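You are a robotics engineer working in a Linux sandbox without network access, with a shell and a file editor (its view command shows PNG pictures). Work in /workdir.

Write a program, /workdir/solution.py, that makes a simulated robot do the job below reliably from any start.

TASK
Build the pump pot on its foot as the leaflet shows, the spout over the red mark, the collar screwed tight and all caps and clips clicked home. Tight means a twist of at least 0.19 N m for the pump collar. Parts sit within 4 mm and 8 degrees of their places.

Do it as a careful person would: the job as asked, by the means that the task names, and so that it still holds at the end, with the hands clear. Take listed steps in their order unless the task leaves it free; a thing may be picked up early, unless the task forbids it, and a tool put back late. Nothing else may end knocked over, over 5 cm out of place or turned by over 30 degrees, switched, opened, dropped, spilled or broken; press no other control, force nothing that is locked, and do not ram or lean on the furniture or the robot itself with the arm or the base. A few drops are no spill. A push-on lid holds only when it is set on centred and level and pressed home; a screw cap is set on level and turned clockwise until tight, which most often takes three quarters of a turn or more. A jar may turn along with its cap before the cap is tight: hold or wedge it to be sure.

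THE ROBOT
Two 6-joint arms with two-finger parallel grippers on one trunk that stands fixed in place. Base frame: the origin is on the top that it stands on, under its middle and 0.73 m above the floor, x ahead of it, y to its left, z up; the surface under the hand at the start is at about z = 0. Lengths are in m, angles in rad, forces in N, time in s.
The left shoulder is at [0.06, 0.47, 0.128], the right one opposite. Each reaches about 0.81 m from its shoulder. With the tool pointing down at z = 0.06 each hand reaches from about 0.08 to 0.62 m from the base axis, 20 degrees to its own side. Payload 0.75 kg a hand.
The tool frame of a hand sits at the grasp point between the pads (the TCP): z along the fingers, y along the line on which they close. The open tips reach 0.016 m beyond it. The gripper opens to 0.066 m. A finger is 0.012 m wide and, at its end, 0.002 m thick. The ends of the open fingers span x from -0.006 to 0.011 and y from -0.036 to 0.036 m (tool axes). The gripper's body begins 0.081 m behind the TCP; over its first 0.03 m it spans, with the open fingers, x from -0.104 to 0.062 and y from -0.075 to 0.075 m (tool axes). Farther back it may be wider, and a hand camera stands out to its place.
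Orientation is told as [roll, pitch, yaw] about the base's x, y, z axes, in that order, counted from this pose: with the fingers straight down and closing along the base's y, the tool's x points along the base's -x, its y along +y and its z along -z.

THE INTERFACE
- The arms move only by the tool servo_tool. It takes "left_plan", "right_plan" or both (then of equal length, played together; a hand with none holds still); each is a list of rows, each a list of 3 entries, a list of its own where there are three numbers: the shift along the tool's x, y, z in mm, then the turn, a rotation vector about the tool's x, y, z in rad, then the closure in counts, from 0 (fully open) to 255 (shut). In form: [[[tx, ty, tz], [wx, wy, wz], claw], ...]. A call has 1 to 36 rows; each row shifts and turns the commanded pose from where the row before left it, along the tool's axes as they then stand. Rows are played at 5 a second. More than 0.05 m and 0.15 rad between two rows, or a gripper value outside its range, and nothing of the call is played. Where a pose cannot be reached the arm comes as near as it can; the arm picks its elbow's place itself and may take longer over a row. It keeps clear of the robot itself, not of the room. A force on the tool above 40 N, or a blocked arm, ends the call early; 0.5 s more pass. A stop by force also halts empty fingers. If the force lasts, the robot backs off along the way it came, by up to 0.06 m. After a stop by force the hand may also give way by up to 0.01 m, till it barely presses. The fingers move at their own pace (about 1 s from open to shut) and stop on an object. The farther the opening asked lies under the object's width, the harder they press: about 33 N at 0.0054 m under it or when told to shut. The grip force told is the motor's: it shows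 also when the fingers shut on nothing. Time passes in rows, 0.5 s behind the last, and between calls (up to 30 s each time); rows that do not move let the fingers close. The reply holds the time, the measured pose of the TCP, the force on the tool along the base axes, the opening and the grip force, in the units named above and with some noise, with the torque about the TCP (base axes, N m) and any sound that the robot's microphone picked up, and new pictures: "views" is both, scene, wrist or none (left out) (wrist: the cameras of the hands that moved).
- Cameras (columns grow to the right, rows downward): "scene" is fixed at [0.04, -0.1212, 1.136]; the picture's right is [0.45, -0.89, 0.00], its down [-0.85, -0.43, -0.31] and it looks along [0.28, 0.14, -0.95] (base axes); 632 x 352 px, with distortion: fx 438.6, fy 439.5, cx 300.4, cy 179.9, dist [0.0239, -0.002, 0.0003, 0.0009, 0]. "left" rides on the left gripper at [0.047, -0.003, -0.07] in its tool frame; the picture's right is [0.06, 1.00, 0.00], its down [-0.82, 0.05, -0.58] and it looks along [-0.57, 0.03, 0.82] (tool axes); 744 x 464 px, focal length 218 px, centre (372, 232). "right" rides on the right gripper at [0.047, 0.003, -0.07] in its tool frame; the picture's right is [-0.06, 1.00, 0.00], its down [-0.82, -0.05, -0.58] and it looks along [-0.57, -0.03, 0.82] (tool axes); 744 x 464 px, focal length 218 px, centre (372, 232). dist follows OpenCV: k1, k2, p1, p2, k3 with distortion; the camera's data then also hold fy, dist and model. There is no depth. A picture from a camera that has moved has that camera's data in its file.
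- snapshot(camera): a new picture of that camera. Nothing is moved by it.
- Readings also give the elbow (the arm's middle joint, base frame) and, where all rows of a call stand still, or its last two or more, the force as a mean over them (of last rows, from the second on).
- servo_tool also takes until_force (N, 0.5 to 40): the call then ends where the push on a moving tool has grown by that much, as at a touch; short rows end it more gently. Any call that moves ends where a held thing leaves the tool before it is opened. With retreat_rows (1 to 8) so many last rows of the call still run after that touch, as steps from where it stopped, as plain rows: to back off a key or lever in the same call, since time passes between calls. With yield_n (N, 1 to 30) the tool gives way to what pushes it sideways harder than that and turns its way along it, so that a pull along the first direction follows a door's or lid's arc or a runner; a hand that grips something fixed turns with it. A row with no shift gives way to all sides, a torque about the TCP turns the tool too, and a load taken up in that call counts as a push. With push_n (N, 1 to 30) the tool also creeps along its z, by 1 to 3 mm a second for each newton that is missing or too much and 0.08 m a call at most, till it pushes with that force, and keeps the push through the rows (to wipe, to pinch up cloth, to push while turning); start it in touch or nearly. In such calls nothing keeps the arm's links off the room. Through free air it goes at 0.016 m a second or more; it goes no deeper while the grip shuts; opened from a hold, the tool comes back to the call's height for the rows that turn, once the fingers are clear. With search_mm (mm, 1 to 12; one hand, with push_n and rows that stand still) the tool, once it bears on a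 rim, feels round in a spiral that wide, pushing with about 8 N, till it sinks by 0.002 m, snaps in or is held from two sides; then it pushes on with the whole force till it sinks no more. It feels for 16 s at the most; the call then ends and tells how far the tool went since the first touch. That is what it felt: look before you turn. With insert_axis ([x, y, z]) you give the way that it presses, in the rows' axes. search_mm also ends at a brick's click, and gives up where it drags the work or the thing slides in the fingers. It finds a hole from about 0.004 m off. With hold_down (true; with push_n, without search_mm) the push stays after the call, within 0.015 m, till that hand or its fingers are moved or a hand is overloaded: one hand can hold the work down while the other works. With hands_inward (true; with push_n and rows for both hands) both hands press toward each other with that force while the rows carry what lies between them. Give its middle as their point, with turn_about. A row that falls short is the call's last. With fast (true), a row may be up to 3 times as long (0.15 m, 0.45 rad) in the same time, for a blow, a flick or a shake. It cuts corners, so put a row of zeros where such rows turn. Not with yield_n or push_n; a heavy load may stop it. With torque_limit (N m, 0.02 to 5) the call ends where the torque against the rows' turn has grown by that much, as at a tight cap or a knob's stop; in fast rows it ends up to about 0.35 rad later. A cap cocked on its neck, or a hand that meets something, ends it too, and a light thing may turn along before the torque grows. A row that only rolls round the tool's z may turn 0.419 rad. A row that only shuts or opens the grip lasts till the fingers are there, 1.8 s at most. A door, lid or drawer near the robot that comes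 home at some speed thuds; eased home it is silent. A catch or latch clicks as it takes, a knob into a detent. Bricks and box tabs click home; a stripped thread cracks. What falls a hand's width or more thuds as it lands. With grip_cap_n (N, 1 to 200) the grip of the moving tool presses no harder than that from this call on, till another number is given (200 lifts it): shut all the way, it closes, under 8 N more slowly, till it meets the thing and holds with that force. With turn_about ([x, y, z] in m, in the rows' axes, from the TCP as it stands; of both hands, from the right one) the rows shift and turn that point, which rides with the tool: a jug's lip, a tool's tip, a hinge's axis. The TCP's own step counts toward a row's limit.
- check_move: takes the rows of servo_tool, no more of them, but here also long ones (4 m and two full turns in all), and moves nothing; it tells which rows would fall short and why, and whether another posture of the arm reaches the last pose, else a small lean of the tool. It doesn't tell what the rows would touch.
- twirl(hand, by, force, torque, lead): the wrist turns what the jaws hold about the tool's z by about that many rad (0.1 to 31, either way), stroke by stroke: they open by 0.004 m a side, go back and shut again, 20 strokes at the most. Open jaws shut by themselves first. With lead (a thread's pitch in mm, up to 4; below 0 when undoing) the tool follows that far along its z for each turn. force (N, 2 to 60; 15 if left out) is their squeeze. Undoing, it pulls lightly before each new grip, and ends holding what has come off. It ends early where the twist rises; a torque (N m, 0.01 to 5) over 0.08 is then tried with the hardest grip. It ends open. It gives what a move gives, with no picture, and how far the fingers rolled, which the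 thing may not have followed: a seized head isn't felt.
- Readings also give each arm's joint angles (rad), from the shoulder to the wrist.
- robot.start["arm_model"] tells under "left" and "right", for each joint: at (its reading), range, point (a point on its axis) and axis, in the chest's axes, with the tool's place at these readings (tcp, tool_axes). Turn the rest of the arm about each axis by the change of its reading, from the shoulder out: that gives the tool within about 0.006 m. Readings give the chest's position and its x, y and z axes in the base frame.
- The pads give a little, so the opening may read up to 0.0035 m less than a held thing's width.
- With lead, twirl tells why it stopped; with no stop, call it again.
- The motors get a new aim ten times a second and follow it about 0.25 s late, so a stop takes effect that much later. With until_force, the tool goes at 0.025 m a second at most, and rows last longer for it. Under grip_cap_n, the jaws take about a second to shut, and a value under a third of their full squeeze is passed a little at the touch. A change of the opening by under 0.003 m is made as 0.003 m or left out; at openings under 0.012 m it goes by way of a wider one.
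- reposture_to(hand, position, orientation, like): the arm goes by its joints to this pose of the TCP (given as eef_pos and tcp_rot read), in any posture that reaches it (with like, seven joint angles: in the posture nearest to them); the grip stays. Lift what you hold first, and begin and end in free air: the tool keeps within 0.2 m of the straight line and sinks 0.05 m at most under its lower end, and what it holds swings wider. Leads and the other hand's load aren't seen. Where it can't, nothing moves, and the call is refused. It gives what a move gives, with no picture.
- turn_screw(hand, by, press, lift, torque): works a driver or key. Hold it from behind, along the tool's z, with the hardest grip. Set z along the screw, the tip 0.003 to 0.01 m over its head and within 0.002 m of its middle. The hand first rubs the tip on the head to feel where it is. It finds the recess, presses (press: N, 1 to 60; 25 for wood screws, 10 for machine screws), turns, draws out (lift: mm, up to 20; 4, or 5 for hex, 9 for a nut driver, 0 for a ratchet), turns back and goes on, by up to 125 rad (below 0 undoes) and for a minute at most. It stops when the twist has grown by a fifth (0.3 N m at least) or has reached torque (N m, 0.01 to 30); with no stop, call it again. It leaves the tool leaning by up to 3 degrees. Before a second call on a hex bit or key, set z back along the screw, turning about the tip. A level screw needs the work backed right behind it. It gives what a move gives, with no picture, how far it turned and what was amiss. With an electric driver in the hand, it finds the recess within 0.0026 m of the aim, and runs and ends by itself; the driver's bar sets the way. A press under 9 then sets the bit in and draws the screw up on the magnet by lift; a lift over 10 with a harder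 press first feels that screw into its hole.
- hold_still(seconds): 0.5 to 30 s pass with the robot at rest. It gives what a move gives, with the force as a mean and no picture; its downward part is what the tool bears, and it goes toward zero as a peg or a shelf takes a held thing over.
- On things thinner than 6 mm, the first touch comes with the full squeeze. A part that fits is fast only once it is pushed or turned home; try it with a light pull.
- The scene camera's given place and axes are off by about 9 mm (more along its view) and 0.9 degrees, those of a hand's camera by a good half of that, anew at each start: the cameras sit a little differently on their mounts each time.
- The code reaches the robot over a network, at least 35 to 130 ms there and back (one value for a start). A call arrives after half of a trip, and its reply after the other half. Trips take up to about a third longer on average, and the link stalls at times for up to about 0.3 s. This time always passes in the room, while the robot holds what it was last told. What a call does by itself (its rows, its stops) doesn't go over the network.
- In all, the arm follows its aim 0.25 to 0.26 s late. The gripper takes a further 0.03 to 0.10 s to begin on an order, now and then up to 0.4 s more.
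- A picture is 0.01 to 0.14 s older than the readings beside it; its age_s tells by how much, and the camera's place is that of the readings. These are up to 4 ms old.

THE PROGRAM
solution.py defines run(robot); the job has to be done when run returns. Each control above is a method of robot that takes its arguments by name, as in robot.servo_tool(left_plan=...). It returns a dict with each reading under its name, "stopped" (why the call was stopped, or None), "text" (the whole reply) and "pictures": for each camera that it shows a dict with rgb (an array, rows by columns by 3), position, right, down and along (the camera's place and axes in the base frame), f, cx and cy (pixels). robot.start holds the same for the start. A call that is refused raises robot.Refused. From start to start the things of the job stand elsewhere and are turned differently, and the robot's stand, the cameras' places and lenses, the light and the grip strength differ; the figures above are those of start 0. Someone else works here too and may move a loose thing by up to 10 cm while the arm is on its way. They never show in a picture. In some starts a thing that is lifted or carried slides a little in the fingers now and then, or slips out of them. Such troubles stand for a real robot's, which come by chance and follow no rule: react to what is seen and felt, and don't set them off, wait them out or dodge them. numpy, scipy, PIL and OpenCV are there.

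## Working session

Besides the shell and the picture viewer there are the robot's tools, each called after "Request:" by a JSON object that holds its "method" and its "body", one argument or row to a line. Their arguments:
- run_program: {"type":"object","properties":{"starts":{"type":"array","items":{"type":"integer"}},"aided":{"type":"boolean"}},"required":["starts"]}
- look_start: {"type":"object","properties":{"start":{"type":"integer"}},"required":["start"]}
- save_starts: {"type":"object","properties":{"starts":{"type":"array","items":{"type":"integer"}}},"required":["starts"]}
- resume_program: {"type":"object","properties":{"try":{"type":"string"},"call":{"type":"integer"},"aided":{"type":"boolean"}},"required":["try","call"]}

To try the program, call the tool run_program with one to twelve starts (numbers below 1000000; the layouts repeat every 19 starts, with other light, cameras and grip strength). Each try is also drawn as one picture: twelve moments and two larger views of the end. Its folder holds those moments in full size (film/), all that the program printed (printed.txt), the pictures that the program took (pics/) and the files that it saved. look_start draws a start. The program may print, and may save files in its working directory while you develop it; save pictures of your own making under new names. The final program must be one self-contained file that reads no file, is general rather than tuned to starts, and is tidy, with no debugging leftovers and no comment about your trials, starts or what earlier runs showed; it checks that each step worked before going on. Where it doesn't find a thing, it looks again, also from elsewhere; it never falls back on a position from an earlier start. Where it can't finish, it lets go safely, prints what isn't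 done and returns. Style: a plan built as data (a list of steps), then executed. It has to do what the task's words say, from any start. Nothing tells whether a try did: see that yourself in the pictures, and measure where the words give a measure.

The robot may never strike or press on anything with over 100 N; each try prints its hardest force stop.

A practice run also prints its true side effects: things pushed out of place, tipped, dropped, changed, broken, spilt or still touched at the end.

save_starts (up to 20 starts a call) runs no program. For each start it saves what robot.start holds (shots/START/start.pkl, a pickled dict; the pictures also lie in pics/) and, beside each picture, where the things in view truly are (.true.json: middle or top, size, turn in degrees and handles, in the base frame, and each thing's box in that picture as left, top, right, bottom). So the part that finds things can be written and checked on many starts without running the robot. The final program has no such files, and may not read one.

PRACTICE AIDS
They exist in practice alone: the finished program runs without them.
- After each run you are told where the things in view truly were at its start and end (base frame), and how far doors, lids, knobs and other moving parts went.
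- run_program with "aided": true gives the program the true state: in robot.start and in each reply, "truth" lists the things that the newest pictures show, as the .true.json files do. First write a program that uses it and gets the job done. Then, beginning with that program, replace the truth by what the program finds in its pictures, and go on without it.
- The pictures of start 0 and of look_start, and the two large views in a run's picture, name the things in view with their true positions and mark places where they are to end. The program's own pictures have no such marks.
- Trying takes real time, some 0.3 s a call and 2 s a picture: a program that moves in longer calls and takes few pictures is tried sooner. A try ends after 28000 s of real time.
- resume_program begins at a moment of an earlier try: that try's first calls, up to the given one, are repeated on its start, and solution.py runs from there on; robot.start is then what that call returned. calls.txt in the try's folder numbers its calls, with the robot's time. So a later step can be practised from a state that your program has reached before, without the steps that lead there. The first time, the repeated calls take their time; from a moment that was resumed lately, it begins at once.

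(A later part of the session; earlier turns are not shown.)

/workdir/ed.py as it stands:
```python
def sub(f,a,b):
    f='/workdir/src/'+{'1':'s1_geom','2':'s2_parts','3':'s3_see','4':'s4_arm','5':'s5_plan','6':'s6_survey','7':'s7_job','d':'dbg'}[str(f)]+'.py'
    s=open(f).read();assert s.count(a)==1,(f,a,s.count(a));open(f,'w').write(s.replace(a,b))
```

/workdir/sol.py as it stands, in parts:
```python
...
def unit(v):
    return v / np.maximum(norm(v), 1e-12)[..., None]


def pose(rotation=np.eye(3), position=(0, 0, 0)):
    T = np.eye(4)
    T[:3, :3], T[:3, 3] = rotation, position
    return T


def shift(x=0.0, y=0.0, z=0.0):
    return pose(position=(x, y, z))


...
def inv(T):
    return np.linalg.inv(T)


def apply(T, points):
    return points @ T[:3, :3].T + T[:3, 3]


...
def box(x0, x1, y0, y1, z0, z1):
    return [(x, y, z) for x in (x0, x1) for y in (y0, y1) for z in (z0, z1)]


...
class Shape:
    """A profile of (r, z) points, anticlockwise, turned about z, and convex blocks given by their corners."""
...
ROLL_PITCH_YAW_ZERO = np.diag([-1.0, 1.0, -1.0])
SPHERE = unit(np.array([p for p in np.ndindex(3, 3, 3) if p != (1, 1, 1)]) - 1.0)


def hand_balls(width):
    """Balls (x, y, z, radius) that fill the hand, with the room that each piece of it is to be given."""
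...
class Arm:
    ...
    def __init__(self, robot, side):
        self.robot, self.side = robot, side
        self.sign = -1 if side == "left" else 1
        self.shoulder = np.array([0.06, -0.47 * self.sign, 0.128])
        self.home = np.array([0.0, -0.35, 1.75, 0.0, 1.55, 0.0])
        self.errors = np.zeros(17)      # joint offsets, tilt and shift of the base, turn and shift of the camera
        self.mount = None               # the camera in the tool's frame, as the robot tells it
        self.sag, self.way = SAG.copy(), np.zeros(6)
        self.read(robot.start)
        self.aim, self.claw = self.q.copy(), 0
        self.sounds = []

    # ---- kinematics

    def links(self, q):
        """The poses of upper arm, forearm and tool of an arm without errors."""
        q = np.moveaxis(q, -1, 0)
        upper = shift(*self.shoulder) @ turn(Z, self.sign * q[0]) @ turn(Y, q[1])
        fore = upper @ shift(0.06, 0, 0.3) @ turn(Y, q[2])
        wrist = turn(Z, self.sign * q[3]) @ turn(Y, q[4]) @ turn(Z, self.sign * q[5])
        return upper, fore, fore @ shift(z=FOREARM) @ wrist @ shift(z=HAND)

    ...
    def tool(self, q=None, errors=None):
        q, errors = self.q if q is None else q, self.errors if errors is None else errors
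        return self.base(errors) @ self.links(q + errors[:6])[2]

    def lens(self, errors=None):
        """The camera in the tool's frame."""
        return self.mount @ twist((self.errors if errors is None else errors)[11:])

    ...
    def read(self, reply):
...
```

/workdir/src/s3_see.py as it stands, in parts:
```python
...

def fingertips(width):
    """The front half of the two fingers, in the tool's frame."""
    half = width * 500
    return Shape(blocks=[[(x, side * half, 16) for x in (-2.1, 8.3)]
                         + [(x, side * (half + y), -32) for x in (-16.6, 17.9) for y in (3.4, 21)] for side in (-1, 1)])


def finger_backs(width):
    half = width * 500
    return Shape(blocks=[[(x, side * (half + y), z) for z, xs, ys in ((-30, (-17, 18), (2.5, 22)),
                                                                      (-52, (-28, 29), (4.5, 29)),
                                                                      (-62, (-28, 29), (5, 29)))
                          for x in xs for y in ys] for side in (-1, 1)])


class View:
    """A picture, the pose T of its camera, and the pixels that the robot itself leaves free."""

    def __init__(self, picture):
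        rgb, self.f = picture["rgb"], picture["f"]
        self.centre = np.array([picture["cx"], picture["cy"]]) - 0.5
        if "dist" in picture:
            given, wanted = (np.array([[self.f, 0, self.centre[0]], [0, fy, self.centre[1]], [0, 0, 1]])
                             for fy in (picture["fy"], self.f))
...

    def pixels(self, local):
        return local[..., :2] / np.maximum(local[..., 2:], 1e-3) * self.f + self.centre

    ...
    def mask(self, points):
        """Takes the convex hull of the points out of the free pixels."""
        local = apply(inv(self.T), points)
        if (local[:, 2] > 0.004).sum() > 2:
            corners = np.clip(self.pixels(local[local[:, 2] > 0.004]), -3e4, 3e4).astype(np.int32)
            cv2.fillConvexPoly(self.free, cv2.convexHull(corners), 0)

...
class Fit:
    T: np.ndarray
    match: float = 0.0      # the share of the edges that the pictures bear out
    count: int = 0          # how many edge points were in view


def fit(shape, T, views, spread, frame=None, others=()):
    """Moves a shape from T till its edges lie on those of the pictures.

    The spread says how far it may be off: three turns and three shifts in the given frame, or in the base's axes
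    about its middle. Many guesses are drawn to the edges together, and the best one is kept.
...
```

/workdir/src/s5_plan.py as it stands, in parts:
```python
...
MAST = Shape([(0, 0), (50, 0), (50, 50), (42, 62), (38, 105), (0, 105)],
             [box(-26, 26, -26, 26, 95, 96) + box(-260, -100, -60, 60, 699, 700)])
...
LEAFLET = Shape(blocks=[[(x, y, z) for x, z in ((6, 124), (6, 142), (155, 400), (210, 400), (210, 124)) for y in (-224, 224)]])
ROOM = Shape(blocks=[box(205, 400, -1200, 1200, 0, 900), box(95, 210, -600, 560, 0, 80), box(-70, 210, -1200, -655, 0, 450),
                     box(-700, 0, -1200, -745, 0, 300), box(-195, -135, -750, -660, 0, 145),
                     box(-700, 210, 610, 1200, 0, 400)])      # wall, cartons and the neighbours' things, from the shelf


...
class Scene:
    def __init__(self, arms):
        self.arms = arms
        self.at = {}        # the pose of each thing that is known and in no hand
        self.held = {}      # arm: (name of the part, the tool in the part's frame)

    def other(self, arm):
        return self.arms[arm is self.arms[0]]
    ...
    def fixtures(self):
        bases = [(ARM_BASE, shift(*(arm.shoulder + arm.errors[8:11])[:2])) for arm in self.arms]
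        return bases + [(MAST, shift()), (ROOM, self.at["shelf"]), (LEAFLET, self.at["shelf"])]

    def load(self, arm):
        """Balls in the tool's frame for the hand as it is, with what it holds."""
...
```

```bash
cd /workdir && cat src/dbg.py; cat sv.py; cat t.py; cat m1.py; cat ed.py; cat mk; cat lg; ls; ls v | head -100
```

```text
# ======== development harness
import pickle, os, time, sys
np.set_printoptions(precision=1,suppress=True,linewidth=200)
NAMES={'turntable foot':'foot','wide glass liner':'glass liner','pump bellows':'bellows','pump spring':'spring','pot shoulder':'shoulder','pouring spout':'spout','pump collar':'collar','carrying handle':'handle','handle rest':'handle holder','tube stand':'riser stand'}
class Spy:
    def __init__(s,r,n=0): LOGF[0]=open('log.txt','w');s.r=r;s.start=r.start;s.Refused=r.Refused;s.n=n;s.clock=r.start.get('clock',0);s.truth={};s.note(r.start)
    def note(s,d):
        for t in d.get('truth') or []: s.truth[NAMES.get(t['name'],t['name'])]=t
    def __getattr__(s,k):
        def f(**kw):
            assert s.clock<LIMIT[0],'dev time limit';d=getattr(s.r,k)(**kw);s.n+=1;s.clock=d.get('clock',s.clock);s.note(d)
            for l in d['text'].split('\n'):
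                if not l.startswith(('left_','right_','chest','clock','left joints','right joints','taken','stops so')) and l.strip(): log('  >>',l[:200])
            return d
        return f
LIMIT=[1500];SPY=[None];LOGF=[None]
def log(*a): print('[%d %.0f]'%(SPY[0].n,SPY[0].clock) if SPY[0] else '',*a,flush=True,file=LOGF[0] or sys.stdout)
def dmm(T): x=untwist(T);return '%s° %smm'%(np.degrees(x[:3]),x[3:]*1e3)
def nameof(shape): return next((n for n,p in PARTS.items() if p.shape is shape),'?')
def overlay(v,shape,Ts,others=(),n=300,half=None):
    P=apply(Ts[-1],shape.middle);a=P-v.T[:3,3];D=norm(a);a=a/D;r=unit(np.cross(v.T[:3,1],a));d=np.cross(a,r);half=half or min(shape.radius*1.25+.008,D*1.3)
    uu,vv=np.meshgrid(*[np.linspace(-half,half,n)]*2);m=v.project(P+uu[...,None]*r+vv[...,None]*d).astype('f')
    im=np.ascontiguousarray((255*(cv2.remap(v.rgb,m[...,0],m[...,1],cv2.INTER_CUBIC)[...,::-1]/255.)**.65).astype('uint8'))
    for T,c in zip(Ts[::-1],((0,255,0),(255,0,255))):
        Xp=v.outline(shape,T,others,max(3,half/D*v.f/14))[0]-v.T[:3,3]
        for w in (np.c_[Xp@r,Xp@d]/(Xp@a)[:,None]*D/half+1)/2*(n-1): cv2.circle(im,tuple((np.clip(w,-99,999)*16).astype(int).tolist()),13,c,-1,cv2.LINE_AA,4)
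    return im
def vdict(v): return {k:x for k,x in v.__dict__.items() if k!='own'}|{'own':[([b*1000 for b in sh.blocks],T) for sh,T in v.own]}
def unv(d):
    v=View.__new__(View);v.__dict__.update(d);v.own=[(Shape(blocks=b),T) for b,T in d['own']];return v
_fit=fit;FITS=[0];QUIET=[False]
def fit(shape,T,views,spread,frame=None,others=(),**kw):
    r=_fit(shape,T,views,spread,frame,others,**kw)
    if QUIET[0] or not SPY[0]: return r
    n=nameof(shape);t=SPY[0].truth.get(n);FITS[0]+=1;tag='%04d_%d_%s'%(SPY[0].n,FITS[0],n.replace(' ',''))
    F=pose(position=apply(T,shape.middle)) if frame is None else frame
    log('fit',n,'m%.2f n%d'%(r.match,r.count),'moved',dmm(inv(F)@r.T@inv(T)@F),'mid',apply(r.T,shape.middle)*1e3,'tilt %.1f'%np.degrees(tilt_of(r.T)),*(['true',np.array(t['centre'])*1e3,t['tilt'],t['yaw']] if t else []))
    os.makedirs('fits',exist_ok=True)
    for k,v in enumerate(views[:3]):
        im=overlay(v,shape,[r.T],others);cv2.putText(im,tag+' %.2f'%r.match,(2,12),0,.42,(0,0,255));cv2.imwrite('fits/%s_%d.jpg'%(tag,k),im)
    if SAVEFITS: pickle.dump((n,T,[vdict(v) for v in views],spread,frame,[(nameof(s),a) for s,a in others],r.T,t),open('fits/%s.pkl'%tag,'wb'))
    return r
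SAVEFITS=True
def trace(cls,name,show=lambda *a,**k:''):
    f=getattr(cls,name)
    def g(*a,**k):
        r=f(*a,**k);log(name,show(r,*a,**k));return r
    setattr(cls,name,g)
trace(Scene,'next_move',lambda r,s,n,*a,**k:'%s %s w%.0f cost %.1f pitch %.0f stop %s'%(n,r[0].arm.side,r[0].width*1e3,r[0].cost,np.degrees(np.pi-tilt_of(r[0].grasp)),None if r[1] is None else r[1][:2,3]*1e3))
trace(Arm,'jaws',lambda r,s,*a,**k:'%s %.1f'%(s.side,s.width*1e3))
trace(Arm,'settle',lambda r,s,T,point=PAD,*a,**k:str((apply(s.tool(),point)-apply(T,point))*1e3)+' %.1f°'%np.degrees(norm(untwist(inv(T)@s.tool())[:3])))
_play=Arm.play;WATCH=[None]
def play(s,aims,**k):
    r=_play(s,aims,**k)
    if WATCH[0]: T,p=WATCH[0];log('   at',(apply(s.tool(),p)-apply(T,p))*1e3,'%.1f°'%np.degrees(norm(untwist(inv(T)@s.tool())[:3])),'F',s.force,'w%.1f'%(s.width*1e3))
    return r
Arm.play=play
_lower=Job.lower
def lower(s,arm,T,point,*a,**k):
    WATCH[0]=(T,point) if VERBOSE else None
    try: r=_lower(s,arm,T,point,*a,**k)
    finally: WATCH[0]=None
    log('lower',(apply(arm.tool(),point)-apply(T,point))*1e3,'F',arm.force);return r
Job.lower=lower;VERBOSE=True
def save(job,tag):
    S=dict(n=SPY[0].n,at=job.scene.at,shelf=job.scene.shelf,held={a.side:v for a,v in job.scene.held.items()},arms=[{k:v for k,v in a.__dict__.items() if k!='robot'} for a in job.arms],job={k:v for k,v in job.__dict__.items() if k not in('robot','arms','scene')})
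    pickle.dump(S,open('ck_%s.pkl'%tag,'wb'));log('== checkpoint',tag)
def restore(robot,path):
    S=pickle.load(open(path,'rb'));SPY[0]=Spy(robot,S['n']);job=Job.__new__(Job);job.robot=SPY[0];job.arms=[]
    for d in S['arms']: a=Arm.__new__(Arm);a.__dict__.update(d);a.robot=SPY[0];job.arms.append(a);a.__dict__.setdefault('sag',SAG.copy());a.__dict__.setdefault('way',np.zeros(6))
    job.scene=Scene(job.arms);job.scene.at=S['at'];job.scene.shelf=S['shelf'];job.scene.held={a:S['held'][a.side] for a in job.arms if a.side in S['held']};job.__dict__.update(S['job']);return job
def start1(robot):
    SPY[0]=Spy(robot);job=Job(SPY[0]);D=np.radians
    for a,(off,base,cam) in zip(job.arms,START1):
        a.errors=np.r_[D(off),D(base[:2]),np.array(base[2:])/1e3,D(cam[:3]),np.array(cam[3:])/1e3]
    at=job.scene.at
    for n,t in SPY[0].truth.items(): at[n]=shift(*t['centre'][:2])@turn(Z,D(t['yaw']))
    at['foot']=at['foot']@shift(0,.006);at['press cap']=shift(.517,-.411);at['riser stand']=shift(.5147,-.0881)
    at['handle holder']=shift(.4729,.0997)@turn(Z,D(103.9));at['handle']=at['handle holder']@shift(z=.007)
    at['riser tube']=shift(.4796,-.0891,.0159)@turn(Z,D(-110.1))@turn(Y,D(83.1))@shift(z=-.067)
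    at['spout']=shift(.0611,-.0721,.0067)@turn(Z,D(178.7))@turn(Y,-np.pi/2)
    at['steel jacket']=shift(.409,.377,.054)@turn(Z,D(JY))@turn(Y,np.pi/2)@shift(z=-.065)
    job.scene.shelf=shift(.515,.05)@turn(Z,np.pi/2)
    return job
JY=37.3
START1=[([-0.678, 0.668, -0.021, 2.142, -0.486, 2.189], [-0.098, -0.656, -1.897, 1.747, -0.979], [0.234, -0.217, 0.936, -1.277, 3.38, 3.645]), ([0.9, -0.035, -0.512, -2.711, -1.296, -0.264], [-0.161, 0.362, -6.164, 1.787, -0.754], [0.012, -0.108, -0.073, 0.418, -5.305, -8.555])]
from sol import *
import glob
class R0:
    def __init__(s,n): s.start=pickle.load(open('shots/%d/start.pkl'%n,'rb'))
def load(n):
    S=pickle.load(open(glob.glob('runs/02[78]_start%d/survey.pkl'%n)[0],'rb'));job=Job(R0(n));V=[]
    for d in S['V']:
        v=unv(d);v.shades=None;v.arm=job.arms[d['side']=='right'];V.append(v)
    return job,V,S['truth']
def sheet(ims,c,f='v/a.png'):
    ims=list(ims)
    while len(ims)%c: ims.append(np.zeros_like(ims[0]))
    cv2.imwrite(f,np.vstack([np.hstack(ims[i:i+c]) for i in range(0,len(ims),c)]))
def ortho(v,z=0.,step=.002):
    xs,ys=np.meshgrid(np.arange(.75,-.1,-step),np.arange(.8,-.8,-step),indexing='ij');P=np.dstack([xs,ys,xs*0+z]);m=v.project(P).astype('f')
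    return cv2.remap(v.rgb,m[...,0],m[...,1],cv2.INTER_LINEAR),v.sees(m)&(apply(inv(v.T),P)[...,2]>.02)
def place(job,v):
    arm=v.arm;v.tool=arm.tool(v.q);v.T=v.tool@arm.lens();v.free[4:-4,4:-4]=1
    v.own=[(fingertips(v.width+.001),v.tool)]
    for c in finger_backs(v.width).blocks+v.own[0][0].blocks: v.mask(apply(v.tool,c))
def fingers(job,V):
    out=[]
    for a in job.arms:
        W=[]
        for v in V:
            if v.arm is a:
                w=View.__new__(View);w.__dict__.update(v.__dict__);w.T=a.lens();w.own=[];w.free=v.free*0;w.free[4:-4,4:-4]=1;W.append(w)
        r=fit(fingertips(W[0].width),np.eye(4),W[:6],[.015]*3+[.005]*3,a.lens())
        tips=np.array([(.003,s*W[0].width/2,.016) for s in(-1,1)]+[(0,s*(W[0].width/2+.012),-.03) for s in(-1,1)])
        out+=[(W[0],None,p,W[0].project(apply(r.T,p))) for p in tips]
        print(a.side,'fingers %.2f'%r.match,dmm(inv(a.lens())@inv(r.T)@a.lens()))
        a.errors[11:]=untwist(inv(a.mount)@inv(r.T)@a.lens())
    return out
def loadcal(n):
    job,V,tr=load(n);at,er,tb=pickle.load(open('v/cal%d.pkl'%n,'rb'))
    for a,e,t in zip(job.arms,er,tb): a.errors=e;a.table=t
    for v in V: place(job,v);shades_of(v)
    return job,V,tr,at
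from sv import *
np.set_printoptions(precision=1,suppress=True,linewidth=200)
ORDER=['shelf','neck seal','liner seat','trim band','press cap','ball ring','pivot cap','foot','push plate','handle holder','bottom pan','shoulder','bellows','collar','glass liner','steel jacket','riser stand','riser tube','spout','spring']
for n in map(int,sys.argv[1:]):
    job,V,tr,at0=loadcal(n);sc=job.scene;print('==',n);ims=[]
    region=(GRID[...,0]>0)&(GRID[...,0]<.64)&(abs(GRID[...,1])<.7)
    fx=[(ARM_BASE, shift(*(arm.shoulder + arm.errors[8:11])[:2])) for arm in job.arms]+[(MAST,shift())]
    W=[v.without(fx) for v in V]
    for name in ORDER:
        t0=time.time();F=search(name,W,region&((GRID[...,0]>.45)&(abs(GRID[...,1])<.3)|(name!='shelf')));f=F[0];sc.at[name]=f.T;sh=PARTS[name].shape;mid=apply(f.T,sh.middle)
        e=norm(mid[:2]-tr[name]['centre'][:2])*1e3 if name in tr else -1
        oth=[g for g in F if norm(apply(g.T,sh.middle)-mid)>.015]
        print('%2d %-14s'%(n,name),'%s e%5.1f'%('BAD' if e>(18 if name=='foot' else 12) or f.match*f.colour<(.28 if name=='shelf' else .42) else '   ',e),'s%.2f m%.2f c%.2f n%d'%(f.score,f.match,f.colour,f.count),mid*1e3,'next',['s%.2f m%.2f c%.2f'%(g.score,g.match,g.colour) for g in oth[:1]],'%.1fs'%(time.time()-t0))
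        im=overlay((best_views(W,sh,f.T)+W)[0],sh,[f.T],n=148);ims.append(im)
        new=[(sh,f.T)]
        if name=='shelf':
            new.append((LEAFLET,f.T));region&=np.min([a.distance(apply(inv(T),np.dstack([GRID,GRID[...,0]*0+.01]).reshape(-1,3))) for a,T in fx+[(ROOM,f.T),(SHELF,f.T)]],0).reshape(region.shape)>.01
        if name=='handle holder': new.append((HANDLE,f.T@shift(z=.007)))
        W=[w.without(new) for w in W]
    sheet(ims,10,'v/d%d.png'%n)
SURVEY=[[0.4, 0.2, 1.2, 0.5, 1.6, 1.5],[0.1, 0.0, 1.5, 0.6, 1.6, 1.4],[0.0, -0.7, 2.1, 0.4, 1.4, 2.2],[1.1, 0.1, 1.5, -0.6, 1.5, 1.6],[1.2, 0.4, 1.0, 0.4, 1.8, 1.2],[1.5, 0.6, 0.8, -0.7, 1.7, -1.1],[0.7, -0.1, 1.5, -0.4, 1.9, -1.7],[0.5, -0.6, 2.2, -0.6, 1.6, -1.6],[0.1, -0.2, 1.7, -0.3, 1.6, -1.5]]
def run(robot):
    SPY[0]=Spy(robot);job=Job(SPY[0]);V=[];sc=job.scene
    sc.at['slab']=shift();PARTS['slab']=Part(Shape(blocks=[box(-100,900,-900,900,0,150)]),'')
    def look(a):
        v=job.look(a);d=vdict(v);d['side']=a.side;d['width']=a.width;V.append(d)
    L,R=job.arms
    look(R);job.park(R);look(L)
    for a in (L,R):
        for q in SURVEY: a.travel(sc.route(a,np.array(q)));look(a);log((a.q-q)*1e3)
        job.park(a);look(a)
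    pickle.dump(dict(V=V,truth=SPY[0].truth,mount=[a.mount for a in job.arms]),open('survey.pkl','wb'))
def sub(f,a,b):
    f='/workdir/src/'+{'1':'s1_geom','2':'s2_parts','3':'s3_see','4':'s4_arm','5':'s5_plan','6':'s6_survey','7':'s7_job','d':'dbg'}[str(f)]+'.py'
    s=open(f).read();assert s.count(a)==1,(f,a,s.count(a));open(f,'w').write(s.replace(a,b))
#!/bin/bash
# ./mk main.py : development build
cd /workdir; cat src/s[0-9]*.py src/dbg.py $1 > solution.py; python -c "import ast;ast.parse(open('solution.py').read())"
#!/bin/bash
# ./lg RUN [from-pattern] : short log
f=$(ls -d runs/$1*|head -1)/log.txt
grep -v "   at \|] settle\|] jaws" $f | cut -c1-175 | sed -n "/${2:-.}/,\$p"
arm0.py
arm1.py
ba1.py
ba2.py
base.py
cal1.py
dev.py
ed.py
ex0.py
ex1.py
ex2.py
ex3.py
ex3b.py
ex4.py
ex5.py
leafposes.py
lg
log.txt
m1.py
m_survey.py
mk
o1.txt
o2.txt
o3.txt
o4.txt
pf.py
pics
plan1.py
plan_leaf.py
plot.py
rect.py
runs
sh.py
shapes1.py
shapes2.py
shots
sol.py
solution.py
src
start0
sv.py
t.py
t2.py
t3.py
t4.py
t5.py
t6.py
t7.py
v
vis1.py
vw.py
V1.pkl
V2.pkl
a.png
all.txt
b.png
c.png
cal0.pkl
cal1.pkl
cal10.pkl
cal11.pkl
cal12.pkl
cal13.pkl
cal14.pkl
cal15.pkl
cal16.pkl
cal17.pkl
cal18.pkl
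cal2.pkl
cal3.pkl
cal4.pkl
cal5.pkl
cal6.pkl
cal7.pkl
cal8.pkl
cal9.pkl
col.pkl
d0.png
d1.png
d10.png
d11.png
d12.png
d13.png
d14.png
d15.png
d16.png
d17.png
d18.png
d2.png
d3.png
d4.png
d5.png
d6.png
d7.png
d8.png
d9.png
jackets.pkl
leaf0.png
leaf1.png
leaf2.png
leaf3.png
s0.png
s1.png
s2.png
s3.png
sc0.png
sc1.png
sc2.png
sc3.png
```

```bash
cd /workdir && for f in t2 t4 t5 t6 t7; do echo "## $f"; cat $f.py | cut -c1-260; done; head -c 1500 v/all.txt; cat sh.py
```

```text
## t2
from sv import *
ims=[];MK=Shape(blocks=SHOULDER.blocks and [b*1000 for b in SHOULDER.blocks]);CL=Shape(blocks=[b*1000 for b in SHOULDER.blocks[:2]]);BODY=Shape(SHOULDER.profile*1000)
for n in range(19):
    job,V,tr,at0=loadcal(n);T=shift(*at0['shoulder'][:2,3])@turn(Z,np.radians(tr['shoulder']['yaw']));W=best_views(V,SHOULDER,T,6)
    t0=time.time();R=[fit(MK,T@turn(Z,a),W,[1e-4,1e-4,.1,3e-4,3e-4,3e-4],T,[(BODY,T)]) for a in np.arange(24)*np.pi/12]
    m=np.array([r.match for r in R]);y=np.degrees([yaw_of(inv(T)@r.T) for r in R]);b=R[m.argmax()].T
    c=[fit(CL,b@turn(Z,a),W,[1e-4,1e-4,.01,3e-4,3e-4,3e-4],T,[(BODY,T)]).match for a in (0,np.pi)]
    print(n,'best %.1f %.2f'%(y[m.argmax()],m.max()),'opp %.2f'%m[abs(y)>170].max(),'other %.2f'%m[(abs(y)>12)&(abs(y)<168)].max(),'clip %.2f %.2f'%tuple(c),'%.1f'%(time.time()-t0))
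    if n in(0,6,10,13): ims+=[overlay(v,CL,[T@shift(z=0)],[(Shape(blocks=[box(-200,200,-200,200,-200,200)]),T)],n=240,half=.1) for v in (W+W)[:6]]
sheet(ims,6)
## t4
from sol import *
B=Shape([(0,0),(48,0),(48,48),(40,50),(34,112),(0,112)]);P=Shape([(0,0),(23,0),(23,500),(0,500)])
ims=[]
for s in (5,7,8,1,2,3):
    st=pickle.load(open(f'shots/{s}/start.pkl','rb'));v=View(st['pictures']['scene'])
    T=shift();r=fit(B,T,[v],[.005,.005,.005,.015,.015,.002]);print(s,v.T[:3,3]*1e3,r.T[:3,3]*1e3,r.match)
    u=v.project(np.array([[0,0,.1]]))[0];k=5
    M=np.array([[k,0,250-k*u[0]],[0,k,300-k*u[1]]]);im=cv2.warpAffine(v.rgb[...,::-1],M,(500,500),flags=cv2.INTER_CUBIC);im=(255*(im/255)**.7).astype('uint8')
    for sh,TT in ((B,r.T),(P,r.T@shift(z=.1)@turn(Y,np.radians(-22)))):
        for w in v.outline(sh,TT)[1]: cv2.circle(im,tuple((M@[*w,1]).astype(int).tolist()),1,(0,255,0),-1)
    ims.append(im)
cv2.imwrite('v/a.png',np.vstack([np.hstack(ims[i:i+3]) for i in range(0,len(ims),3)]))
## t5
from sol import *
from plot import *
O=pickle.load(open('runs/015_start1/OUT.pkl','rb'))
class R: start=pickle.load(open('shots/1/start.pkl','rb'))
a=Arm(R,'left')
A=np.array([o[1] for o in O]);Q=np.array([o[2] for o in O])
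def fk(q): return a.links(q)[2]
def jac(q):
    T=fk(q);Ts=fk(q+np.eye(6)*1e-6);W=(Ts[:,:3,:3]@T[:3,:3].T)
    return T,np.c_[(Ts[:,:3,3]-T[:3,3]),W[:,2,1],W[:,0,2],W[:,1,0]].T/1e-6
def sim(w,lam,tp,tr,sub=2,comb=False):
    q=A[0].copy();out=[];last=A[0]
    for o,aim in zip(O,A):
        n=sub*(4 if o[0].startswith('slow') else 1)
        for k in range(n):
            G=fk(last+(aim-last)*(k+1)/n)
            for it in range(30):
                T,J=jac(q);W=G[:3,:3]@T[:3,:3].T;e=np.r_[G[:3,3]-T[:3,3],(W[2,1]-W[1,2])/2,(W[0,2]-W[2,0])/2,(W[1,0]-W[0,1])/2]
                if norm(e[:3])<tp and norm(e[3:])<tr: break
                J[3:]*=w;e[3:]*=w
                q=q+J.T@np.linalg.solve(J@J.T+lam**2*np.eye(6),e)
        out.append(q);last=aim
    return np.array(out)
if __name__=='__main__':
  d=np.diff(Q-A,axis=0)[:,[0,3,5]];print('base',d.std(0)*1e3);res=[]
  for w in (.1,.3,.5,1):
    for lam in (.01,.05,.1):
        for tp,tr in ((1e-3,1e-2),(5e-4,5e-3),(2e-3,1e-2),(1e-3,5e-3)):
            S=sim(w,lam,tp,tr);r=np.diff(Q-S,axis=0)[:,[0,3,5]].std(0)*1e3;res.append((r.sum(),w,lam,tp,tr,r))
  for r in sorted(res,key=lambda r:r[0])[:8]: print(r)
## t6
from t5 import *
TA=fk(A);P=TA[:,:3,3];Z0=ROLL_PITCH_YAW_ZERO;RA=TA[:,:3,:3];N=84
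def reps():
    for nm,pre,post in (('RZ',np.eye(3),Z0),):
        M=Rotation.from_matrix(pre@RA@post)
        for seq in ('xyz','XYZ','ZXY','YXZ','XZY','YZX'):
            yield nm+seq,M.as_euler(seq),lambda e,seq=seq,pre=pre,post=post:pre@Rotation.from_euler(seq,e).as_matrix()@post,(.01,)
        yield nm+'rv',M.as_rotvec(),lambda e,pre=pre,post=post:pre@Rotation.from_rotvec(e).as_matrix()@post,(.01,)
        yield nm+'q',M.as_quat(),lambda e,pre=pre,post=post:pre@Rotation.from_quat(e).as_matrix()@post,(.01,.005)
    M=Rotation.from_matrix(RA);yield 'Rrv',M.as_rotvec(),lambda e:Rotation.from_rotvec(e).as_matrix(),(.01,)
Bs=np.arange(0,6)[:,None]*1e-3
def res(S):
    q=np.tile(S[0],(len(Bs),1));o=[]
    for s in S: q=np.clip(q,s-Bs,s+Bs);o.append(q)
    r=np.diff(Q[:N,None]-np.array(o),axis=0)[:,:,[0,3,5]].std(0)*1e3
    return r.min(0),r.argmin(0)
print('base',res(A[:N]))
for nm,E,back,gs in reps():
  for gr in gs:
    n=E.shape[1];G=np.r_[[1e-3]*3,[gr]*n]
    def sc(d):
        v=np.round(np.c_[P,E][:N]/G+d)*G;T=TA[:N].copy();T[:,:3,3]=v[:,:3];T[:,:3,:3]=back(v[:,3:])
        return res(a.solve(T,A[:N]))
    best=None
    for t in range(3):
        d=RANDOM.uniform(-.5,.5,3+n)
        for it in range(3):
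            for k in range(3+n):
                c=np.linspace(-.5,.4,10);d[k]=c[np.argmin([sc(np.r_[d[:k],x,d[k+1:]])[0].sum() for x in c])]
        if best is None or sc(d)[0].sum()<sc(best)[0].sum(): best=d
    print(nm,gr,best,sc(best))
## t7
from sol import *
class R: start=pickle.load(open('shots/1/start.pkl','rb'));Refused=KeyError
job=Job(R);a=job.arms[0];sc=job.scene;np.set_printoptions(precision=2)
SLAB=Shape(blocks=[box(-100,900,-900,900,0,160),box(-100,900,560,900,0,300),box(-100,900,-900,-560,0,300)])
things=[(SLAB,shift())]+[(SHELF,shift(.44,y)@turn(Z,np.pi/2)) for y in (-.2,.05,.3)]
job.arms[1].q=job.arms[1].home
N=30000;U=RANDOM.uniform
Ts=np.array([shift(U(.1,.45),U(-.05,.52),U(.19,.30))@turn(Z,U(-2.6,2.6))@pose(ROLL_PITCH_YAW_ZERO)@turn(Y,U(-.6,.6))@turn(X,U(-.5,.5)) for _ in range(N)])
q=a.joints(Ts);ok=~np.isnan(q).any(1)&(q[:,4]>.6)&(q[:,2]>.75)&(abs(q[:,5])<2.2)&(q[:,4]<1.95);q=q[ok].round(1)
def gap(q):
    m,r=a.balls(q,hand_balls(FULL_OPEN));g=sc.clearance(a,q,hand_balls(FULL_OPEN),things[1:],most=.05)
    return np.minimum(g,(SLAB.distance(m[:,3:].reshape(-1,3)).reshape(len(q),-1)-r[3:]).min(1))
q=q[gap(q)>.02][:1500];print(len(q))
v=View(R.start['pictures']['left']);tool=a.tool();v.T=tool@a.lens()
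for sh in (finger_backs(FULL_OPEN),fingertips(FULL_OPEN)):
    for c in sh.blocks: v.mask(apply(tool,c))
gx,gy=np.meshgrid(np.arange(.02,.63,.04),np.arange(-.14,.68,.04));G=np.c_[gx.ravel(),gy.ravel(),0*gx.ravel()+.01];G=G[norm(G[:,:2]-a.shoulder[:2])>.13]
def cover(qq):
    v.T=a.tool(qq)@a.lens();d=G-v.T[:3,3];L=apply(inv(v.T),G);vis=(L[:,2]>.02)
    for s in ((.03,0,0),(-.03,0,0),(0,.03,0),(0,-.03,0)): vis&=v.sees(v.project(G+s))
    vis&=~ARM_BASE.hides(v.T[:3,3]-a.shoulder*[1,1,0],G-a.shoulder*[1,1,0])
    return vis*np.clip((-d[:,2]/norm(d))*.33/norm(d),0,1)**1.5
C=np.array([cover(x) for x in q])
def jac(qq,c):
    P=G[(c>.2)&(np.arange(len(G))%23==0)]
    def f(e): v.T=a.tool(qq,e)@a.lens(e);return v.project(P).ravel()
    J=np.array([(f(e)-f(0*e))/1e-5 for e in np.eye(17)*1e-5]).T/.5;return J.T@J
H=np.array([jac(x,c) for x,c in zip(q,C)])
W=np.array([shift(U(.15,.45),U(-.05,.4),U(.02,.25))@turn(Z,U(-2.6,2.6))@pose(ROLL_PITCH_YAW_ZERO)@turn(Y,U(-.7,.7)) for _ in range(200)]);W=a.joints(W);W=W[~np.isnan(W).any(1)]
B=sum((lambda J:J.T@J)(np.array([untwist(inv(a.tool(w))@a.tool(w,e))/1e-5*[.08,.08,.08,1,1,1] for e in np.eye(17)*1e-5]).T) for w in W)/len(W)
H0=np.diag(1/np.r_[[.035]*6,[.01]*2,[.005]*3,.005,.015,.005,[.0004]*3]**2)
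def score(S,add=None):
    c=C[S].sum(0)+(C if add else 0);h=H0+H[S].sum(0)+(H if add else 0)
    e=np.sqrt(np.einsum('...ij,ij->...',np.linalg.inv(h),B))*1e3;w=np.where(G[:,1]<.08,.5,1)
    return (np.exp(-c*1.3/w)).mean(-1)*6+e,e,c
S=[]
for k in range(9): S.append(int(score(S,1)[0].argmin()))
for it in range(27): S.pop(0);S.append(int(score(S,1)[0].argmin()))
s,e,c=score(S);print(s,e,np.percentile(c,[0,5,25,50]))
import itertools
Q=q[S];best=min(itertools.permutations(range(9)),key=lambda p:sum(np.linalg.norm((b-a_)*[2,2,1,1,1,1]) for a_,b in zip([a.q]+[Q[i] for i in p],[Q[i] for i in p]+[a.home]))) if 0 else None
P=[a.q]+list(Q)+[a.home];D=np.array([[np.linalg.norm((x-y)*[2,2,1,1,1,1]) for x in P] for y in P])
perms=np.array(list(itertools.permutations(range(1,10))));full=np.c_[np.zeros(len(perms),int),perms,np.full(len(perms),10)];L=D[full[:,:-1],full[:,1:]].sum(1);o=perms[L.argmin()];print(L.min())
last=a.q
for i in o: print(P[i].tolist(),a.tool(P[i])[:3,3],a.tool(P[i])[:3,2],gap(np.linspace(last,P[i],20)).min().round(3));last=P[i]
dict_keys(['stopped', 'text', 'clock', 'left_eef_pos', 'left_tcp_rot', 'left_force', 'left_ft_torque', 'left_width', 'left_gripper_force', 'left_joint angles', 'left_elbow', 'right_eef_pos', 'right_tcp_rot', 'right_force', 'right_ft_torque', 'right_width', 'right_gripper_force', 'right_joint angles', 'right_elbow', 'chest position', 'chest axes', 'pictures', 'arm_model'])
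turntable foot 19
    0 [0.263, 0.023, 0.016] [0.12, 0.132, 0.032] -89.0 0 [0.0, 0.032] 
    1 [0.312, 0.067, 0.016] [0.12, 0.132, 0.032] -81.0 0 [0.0, 0.032] 
    2 [0.253, 0.091, 0.016] [0.12, 0.132, 0.032] -14.0 0 [0.0, 0.032] 
    3 [0.345, 0.061, 0.016] [0.12, 0.132, 0.032] -87.0 0 [0.0, 0.032] 
    4 [0.306, 0.064, 0.016] [0.12, 0.132, 0.032] -171.0 0 [0.0, 0.032] 
    5 [0.309, 0.025, 0.016] [0.12, 0.132, 0.032] -92.0 0 [0.0, 0.032] 
    6 [0.317, 0.06, 0.016] [0.12, 0.132, 0.032] -90.0 0 [0.0, 0.032] 
    7 [0.344, 0.195, 0.016] [0.12, 0.132, 0.032] 76.0 0 [0.0, 0.032] 
    8 [0.349, -0.029, 0.016] [0.12, 0.132, 0.032] -1.0 0 [0.0, 0.032] 
    9 [0.295, 0.113, 0.016] [0.12, 0.132, 0.032] -93.0 0 [0.0, 0.032] 
    10 [0.316, 0.006, 0.016] [0.12, 0.132, 0.032] -88.0 0 [0.0, 0.032] 
    11 [0.343, -0.028, 0.016] [0.12, 0.132, 0.032] -77.0 0 [0.0, 0.032] 
    12 [0.331, 0.076, 0.016] [0.12, 0.132, 0.032] -174.0 0 [0.0, 0.032] 
    13 [0.248, -0.066, 0.016] [0.12, 0.132, 0.032] -68.0 0 [0.0, 0.032] 
    14 [0.324, 0.069, 0.016] [0.12, 0.132, 0.032] -83.0 0 [0.0, 0.032] 
    15 [0.278, -0.044, 0.016] [0.12import sys,glob,cv2,numpy as np
# sh.py RUN pattern... -> v/a.png
run=glob.glob('runs/%s*'%sys.argv[1])[0];fs=[]
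for p in sys.argv[2:] or ['']: fs+=sorted(glob.glob(run+'/fits/*%s*.jpg'%p))
ims=[cv2.resize(cv2.imread(f),(300,300)) for f in fs[:30]];c=min(len(ims),5)
while len(ims)%c: ims.append(np.zeros_like(ims[0]))
cv2.imwrite('v/a.png',np.vstack([np.hstack(ims[i:i+c]) for i in range(0,len(ims),c)]));print(len(fs))
```

```bash
cd /workdir && cp -r src src_bak1 && cat > e.py <<'EOF'
from ed import sub
s=open('src/s3_see.py').read()
a=s.index('class View:');b=s.index('    def pixels(self, local):')
s=s[:a]+'''def camera_pose(picture):
    axes = np.c_[picture["right"], picture["down"], picture["along"]]
    return pose(Rotation.from_matrix(axes).as_matrix(), picture["position"])


class View:
    """A picture of an arm's camera, the pose T of that camera, and the pixels that the robot itself leaves free."""

    def __init__(self, picture, arm, balls):
        self.rgb, self.f = picture["rgb"], picture["f"]
        self.centre = np.array([picture["cx"], picture["cy"]]) - 0.5
        self.arm, self.q, self.width, self.balls = arm, arm.q, arm.width, balls
        self.shades = None
        self.orient()

    def orient(self):
        """Places the camera by the arm's calibration as it now stands."""
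        self.tool = self.arm.tool(self.q)
        self.T = self.tool @ self.arm.lens()
        self.own = [(fingertips(self.width + 0.001), self.tool)]
        self.free = np.pad(np.ones_like(self.rgb[8:, 8:, 0]), 4)
        for corners in finger_backs(self.width).blocks:
            self.mask(apply(self.tool, corners))
        for *middle, radius in self.balls:
            self.mask(middle + SPHERE * radius)

'''+s[b:]
s=s.replace('''    count: int = 0          # how many edge points were in view
''','''    count: int = 0          # how many edge points were in view
    colour: float = 0.0     # the share of them that have the part's colour

    @property
    def quality(self):
        return self.match * self.colour
''')
s=s.replace('''def fingertips(width):''','''SPHERE = unit(np.array([p for p in np.ndindex(3, 3, 3) if p != (1, 1, 1)]) - 1.0)


def fingertips(width):''')
open('src/s3_see.py','w').write(s)
sub(4,'''SPHERE = unit(np.array([p for p in np.ndindex(3, 3, 3) if p != (1, 1, 1)]) - 1.0)
''','')
sub(4,'''        self.mount = None               # the camera in the tool's frame, as the robot tells it
''','')
sub(4,'''        self.aim, self.claw = self.q.copy(), 0
''','''        self.aim, self.claw = self.q.copy(), 0
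        self.mount = inv(self.links(self.q)[2]) @ camera_pose(robot.start["pictures"][side])
        self.table = None               # the colour of the table to its camera
''')
sub(5,'''                     box(-700, 210, 610, 1200, 0, 400)])      # wall, cartons and the neighbours' things, from the shelf
''','''                     box(-700, 210, 600, 1200, 0, 60), box(-260, 210, 620, 1200, 0, 260),
                     box(-700, 210, 760, 1200, 0, 450)])      # wall, cartons and the neighbours' things, from the shelf
UNSEEN = Shape(blocks=[box(-100, 900, -900, 900, 0, 150), box(-100, 900, 660, 900, 0, 450), box(-100, 900, -900, -660, 0, 450),
                       [(x, y, z) for x, z in ((470, 140), (620, 400), (900, 400), (900, 140)) for y in (-300, 400)]])
''')
sub(5,'''        self.held = {}      # arm: (name of the part, the tool in the part's frame)
''','''        self.held = {}      # arm: (name of the part, the tool in the part's frame)
        self.room = [(UNSEEN, shift())]
''')
sub(5,'''[(MAST, shift()), (ROOM, self.at["shelf"]), (LEAFLET, self.at["shelf"])]''','''[(MAST, shift())] + self.room''')
EOF
python e.py && python - <<'EOF'
import pickle,glob
for n in range(19):
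    st=pickle.load(open(f'/workdir/shots/{n}/start.pkl','rb'))
    print(n,[ (k,'dist' in p,round(p['f'],1),p['rgb'].shape) for k,p in st['pictures'].items() if k!='scene'],[round(x,2) for x in st['left_eef_pos']+st['right_eef_pos']])
EOF
git -C /workdir status 2>/dev/null | head -3; grep -n "SHELF = \|shelf" src_bak1/s5_plan.py | head; head -c 600 runs/027_start0/log.txt 2>/dev/null || ls runs | tail -30
```

```text
0 [('right', False, 217.9, (464, 744, 3)), ('left', False, 217.9, (464, 744, 3))] [0.36, 0.22, 0.21, 0.33, -0.12, 0.24]
1 [('right', False, 217.9, (464, 744, 3)), ('left', False, 217.9, (464, 744, 3))] [0.36, 0.21, 0.21, 0.34, -0.1, 0.21]
2 [('right', False, 217.9, (464, 744, 3)), ('left', False, 217.9, (464, 744, 3))] [0.37, 0.2, 0.21, 0.35, -0.06, 0.21]
3 [('right', False, 217.9, (464, 744, 3)), ('left', False, 217.9, (464, 744, 3))] [0.33, 0.14, 0.26, 0.34, -0.09, 0.23]
4 [('right', False, 217.9, (464, 744, 3)), ('left', False, 217.9, (464, 744, 3))] [0.38, 0.17, 0.21, 0.28, -0.07, 0.24]
5 [('right', False, 217.9, (464, 744, 3)), ('left', False, 217.9, (464, 744, 3))] [0.33, 0.13, 0.21, 0.34, -0.1, 0.21]
6 [('right', False, 217.9, (464, 744, 3)), ('left', False, 217.9, (464, 744, 3))] [0.37, 0.3, 0.25, 0.34, -0.09, 0.21]
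7 [('right', False, 217.9, (464, 744, 3)), ('left', False, 217.9, (464, 744, 3))] [0.34, 0.34, 0.3, 0.35, -0.03, 0.21]
8 [('right', False, 217.9, (464, 744, 3)), ('left', False, 217.9, (464, 744, 3))] [0.33, 0.13, 0.24, 0.26, -0.12, 0.21]
9 [('right', False, 217.9, (464, 744, 3)), ('left', False, 217.9, (464, 744, 3))] [0.3, 0.29, 0.34, 0.4, -0.47, 0.2]
10 [('right', False, 217.9, (464, 744, 3)), ('left', False, 217.9, (464, 744, 3))] [0.33, 0.13, 0.21, 0.38, -0.23, 0.21]
11 [('right', False, 217.9, (464, 744, 3)), ('left', False, 217.9, (464, 744, 3))] [0.34, 0.08, 0.21, 0.36, -0.21, 0.21]
12 [('right', False, 217.9, (464, 744, 3)), ('left', False, 217.9, (464, 744, 3))] [0.38, 0.24, 0.24, 0.35, -0.07, 0.21]
13 [('right', False, 217.9, (464, 744, 3)), ('left', False, 217.9, (464, 744, 3))] [0.32, 0.15, 0.26, 0.31, -0.17, 0.27]
14 [('right', False, 217.9, (464, 744, 3)), ('left', False, 217.9, (464, 744, 3))] [0.37, 0.2, 0.21, 0.28, -0.09, 0.27]
15 [('right', False, 217.9, (464, 744, 3)), ('left', False, 217.9, (464, 744, 3))] [0.35, 0.08, 0.21, 0.29, -0.2, 0.3]
16 [('right', False, 217.9, (464, 744, 3)), ('left', False, 217.9, (464, 744, 3))] [0.38, 0.18, 0.21, 0.28, -0.08, 0.26]
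17 [('right', False, 217.9, (464, 744, 3)), ('left', False, 217.9, (464, 744, 3))] [0.32, 0.15, 0.28, 0.27, -0.12, 0.21]
18 [('right', False, 217.9, (464, 744, 3)), ('left', False, 217.9, (464, 744, 3))] [0.33, 0.12, 0.23, 0.3, -0.18, 0.27]
13:                     box(-700, 210, 610, 1200, 0, 400)])      # wall, cartons and the neighbours' things, from the shelf
49:        return bases + [(MAST, shift()), (ROOM, self.at["shelf"]), (LEAFLET, self.at["shelf"])]
[2 1]   >> every row is in reach
[5 6]   >> every row is in reach
[7 9] [-3.  -0.4  4.8  2.6  4.2 -3.6]
[8 9]   >> every row is in reach
[10 12] [-7.6 -4.6  1.7 11.1 -3.5 -7.1]
[11 12]   >> every row is in reach
[13 16] [-13.4 -12.4   1.4  16.9  -4.6 -15.5]
[14 16]   >> every row is in reach
[16 21] [ 8.5  6.8 -0.3 -7.   5.1 12.3]
[17 21]   >> every row is in reach
[19 25] [  7.   12.3 -11.  -18.3   2.7   9.4]
[20 25]   >> every row is in reach
[22 31] [  3.9  19.3 -15.5  -8.6   0.3  -0.8]
[23 31]   >> every row is in reach
[25 36] [ -1.  -12.2   4.8   9.3  -5.   -0. ]
[26 36]   >> every row i
```

```bash
cd /workdir && grep -h ">>" runs/*/log.txt | sed 's/^\[[0-9 ]*\] *>> //' | sed 's/[0-9.]\+/N/g' | sort | uniq -c | sort -rn | head -30; grep -h -B3 -A3 "left the\|slip" runs/*/log.txt | head -30
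```

```text
    399 every row is in reach
      4 heard: snap
      2 right hand out of reach, approached as far as the arm can: row N (row N: joint N at its end (N is at the shoulder); short by N m and N rad)
      1 stopped in row N (left hand): the held thing left the tool; the commanded pose is now the measured one
      1 right hand out of reach, approached as far as the arm can: row N (row N: the arm can't take that pose from this posture; short by N m and N rad)
      1 heard: thud
      1 heard: pop, pop
[1998 2876] settle [-0.4  1.3  0. ] 0.4°
[2003 2880] settle [-0.5 -0.1  1.5] 0.3°
[2004 2882] jaws left 44.9
[2005 2885]   >> stopped in row 8 (left hand): the held thing left the tool; the commanded pose is now the measured one
```

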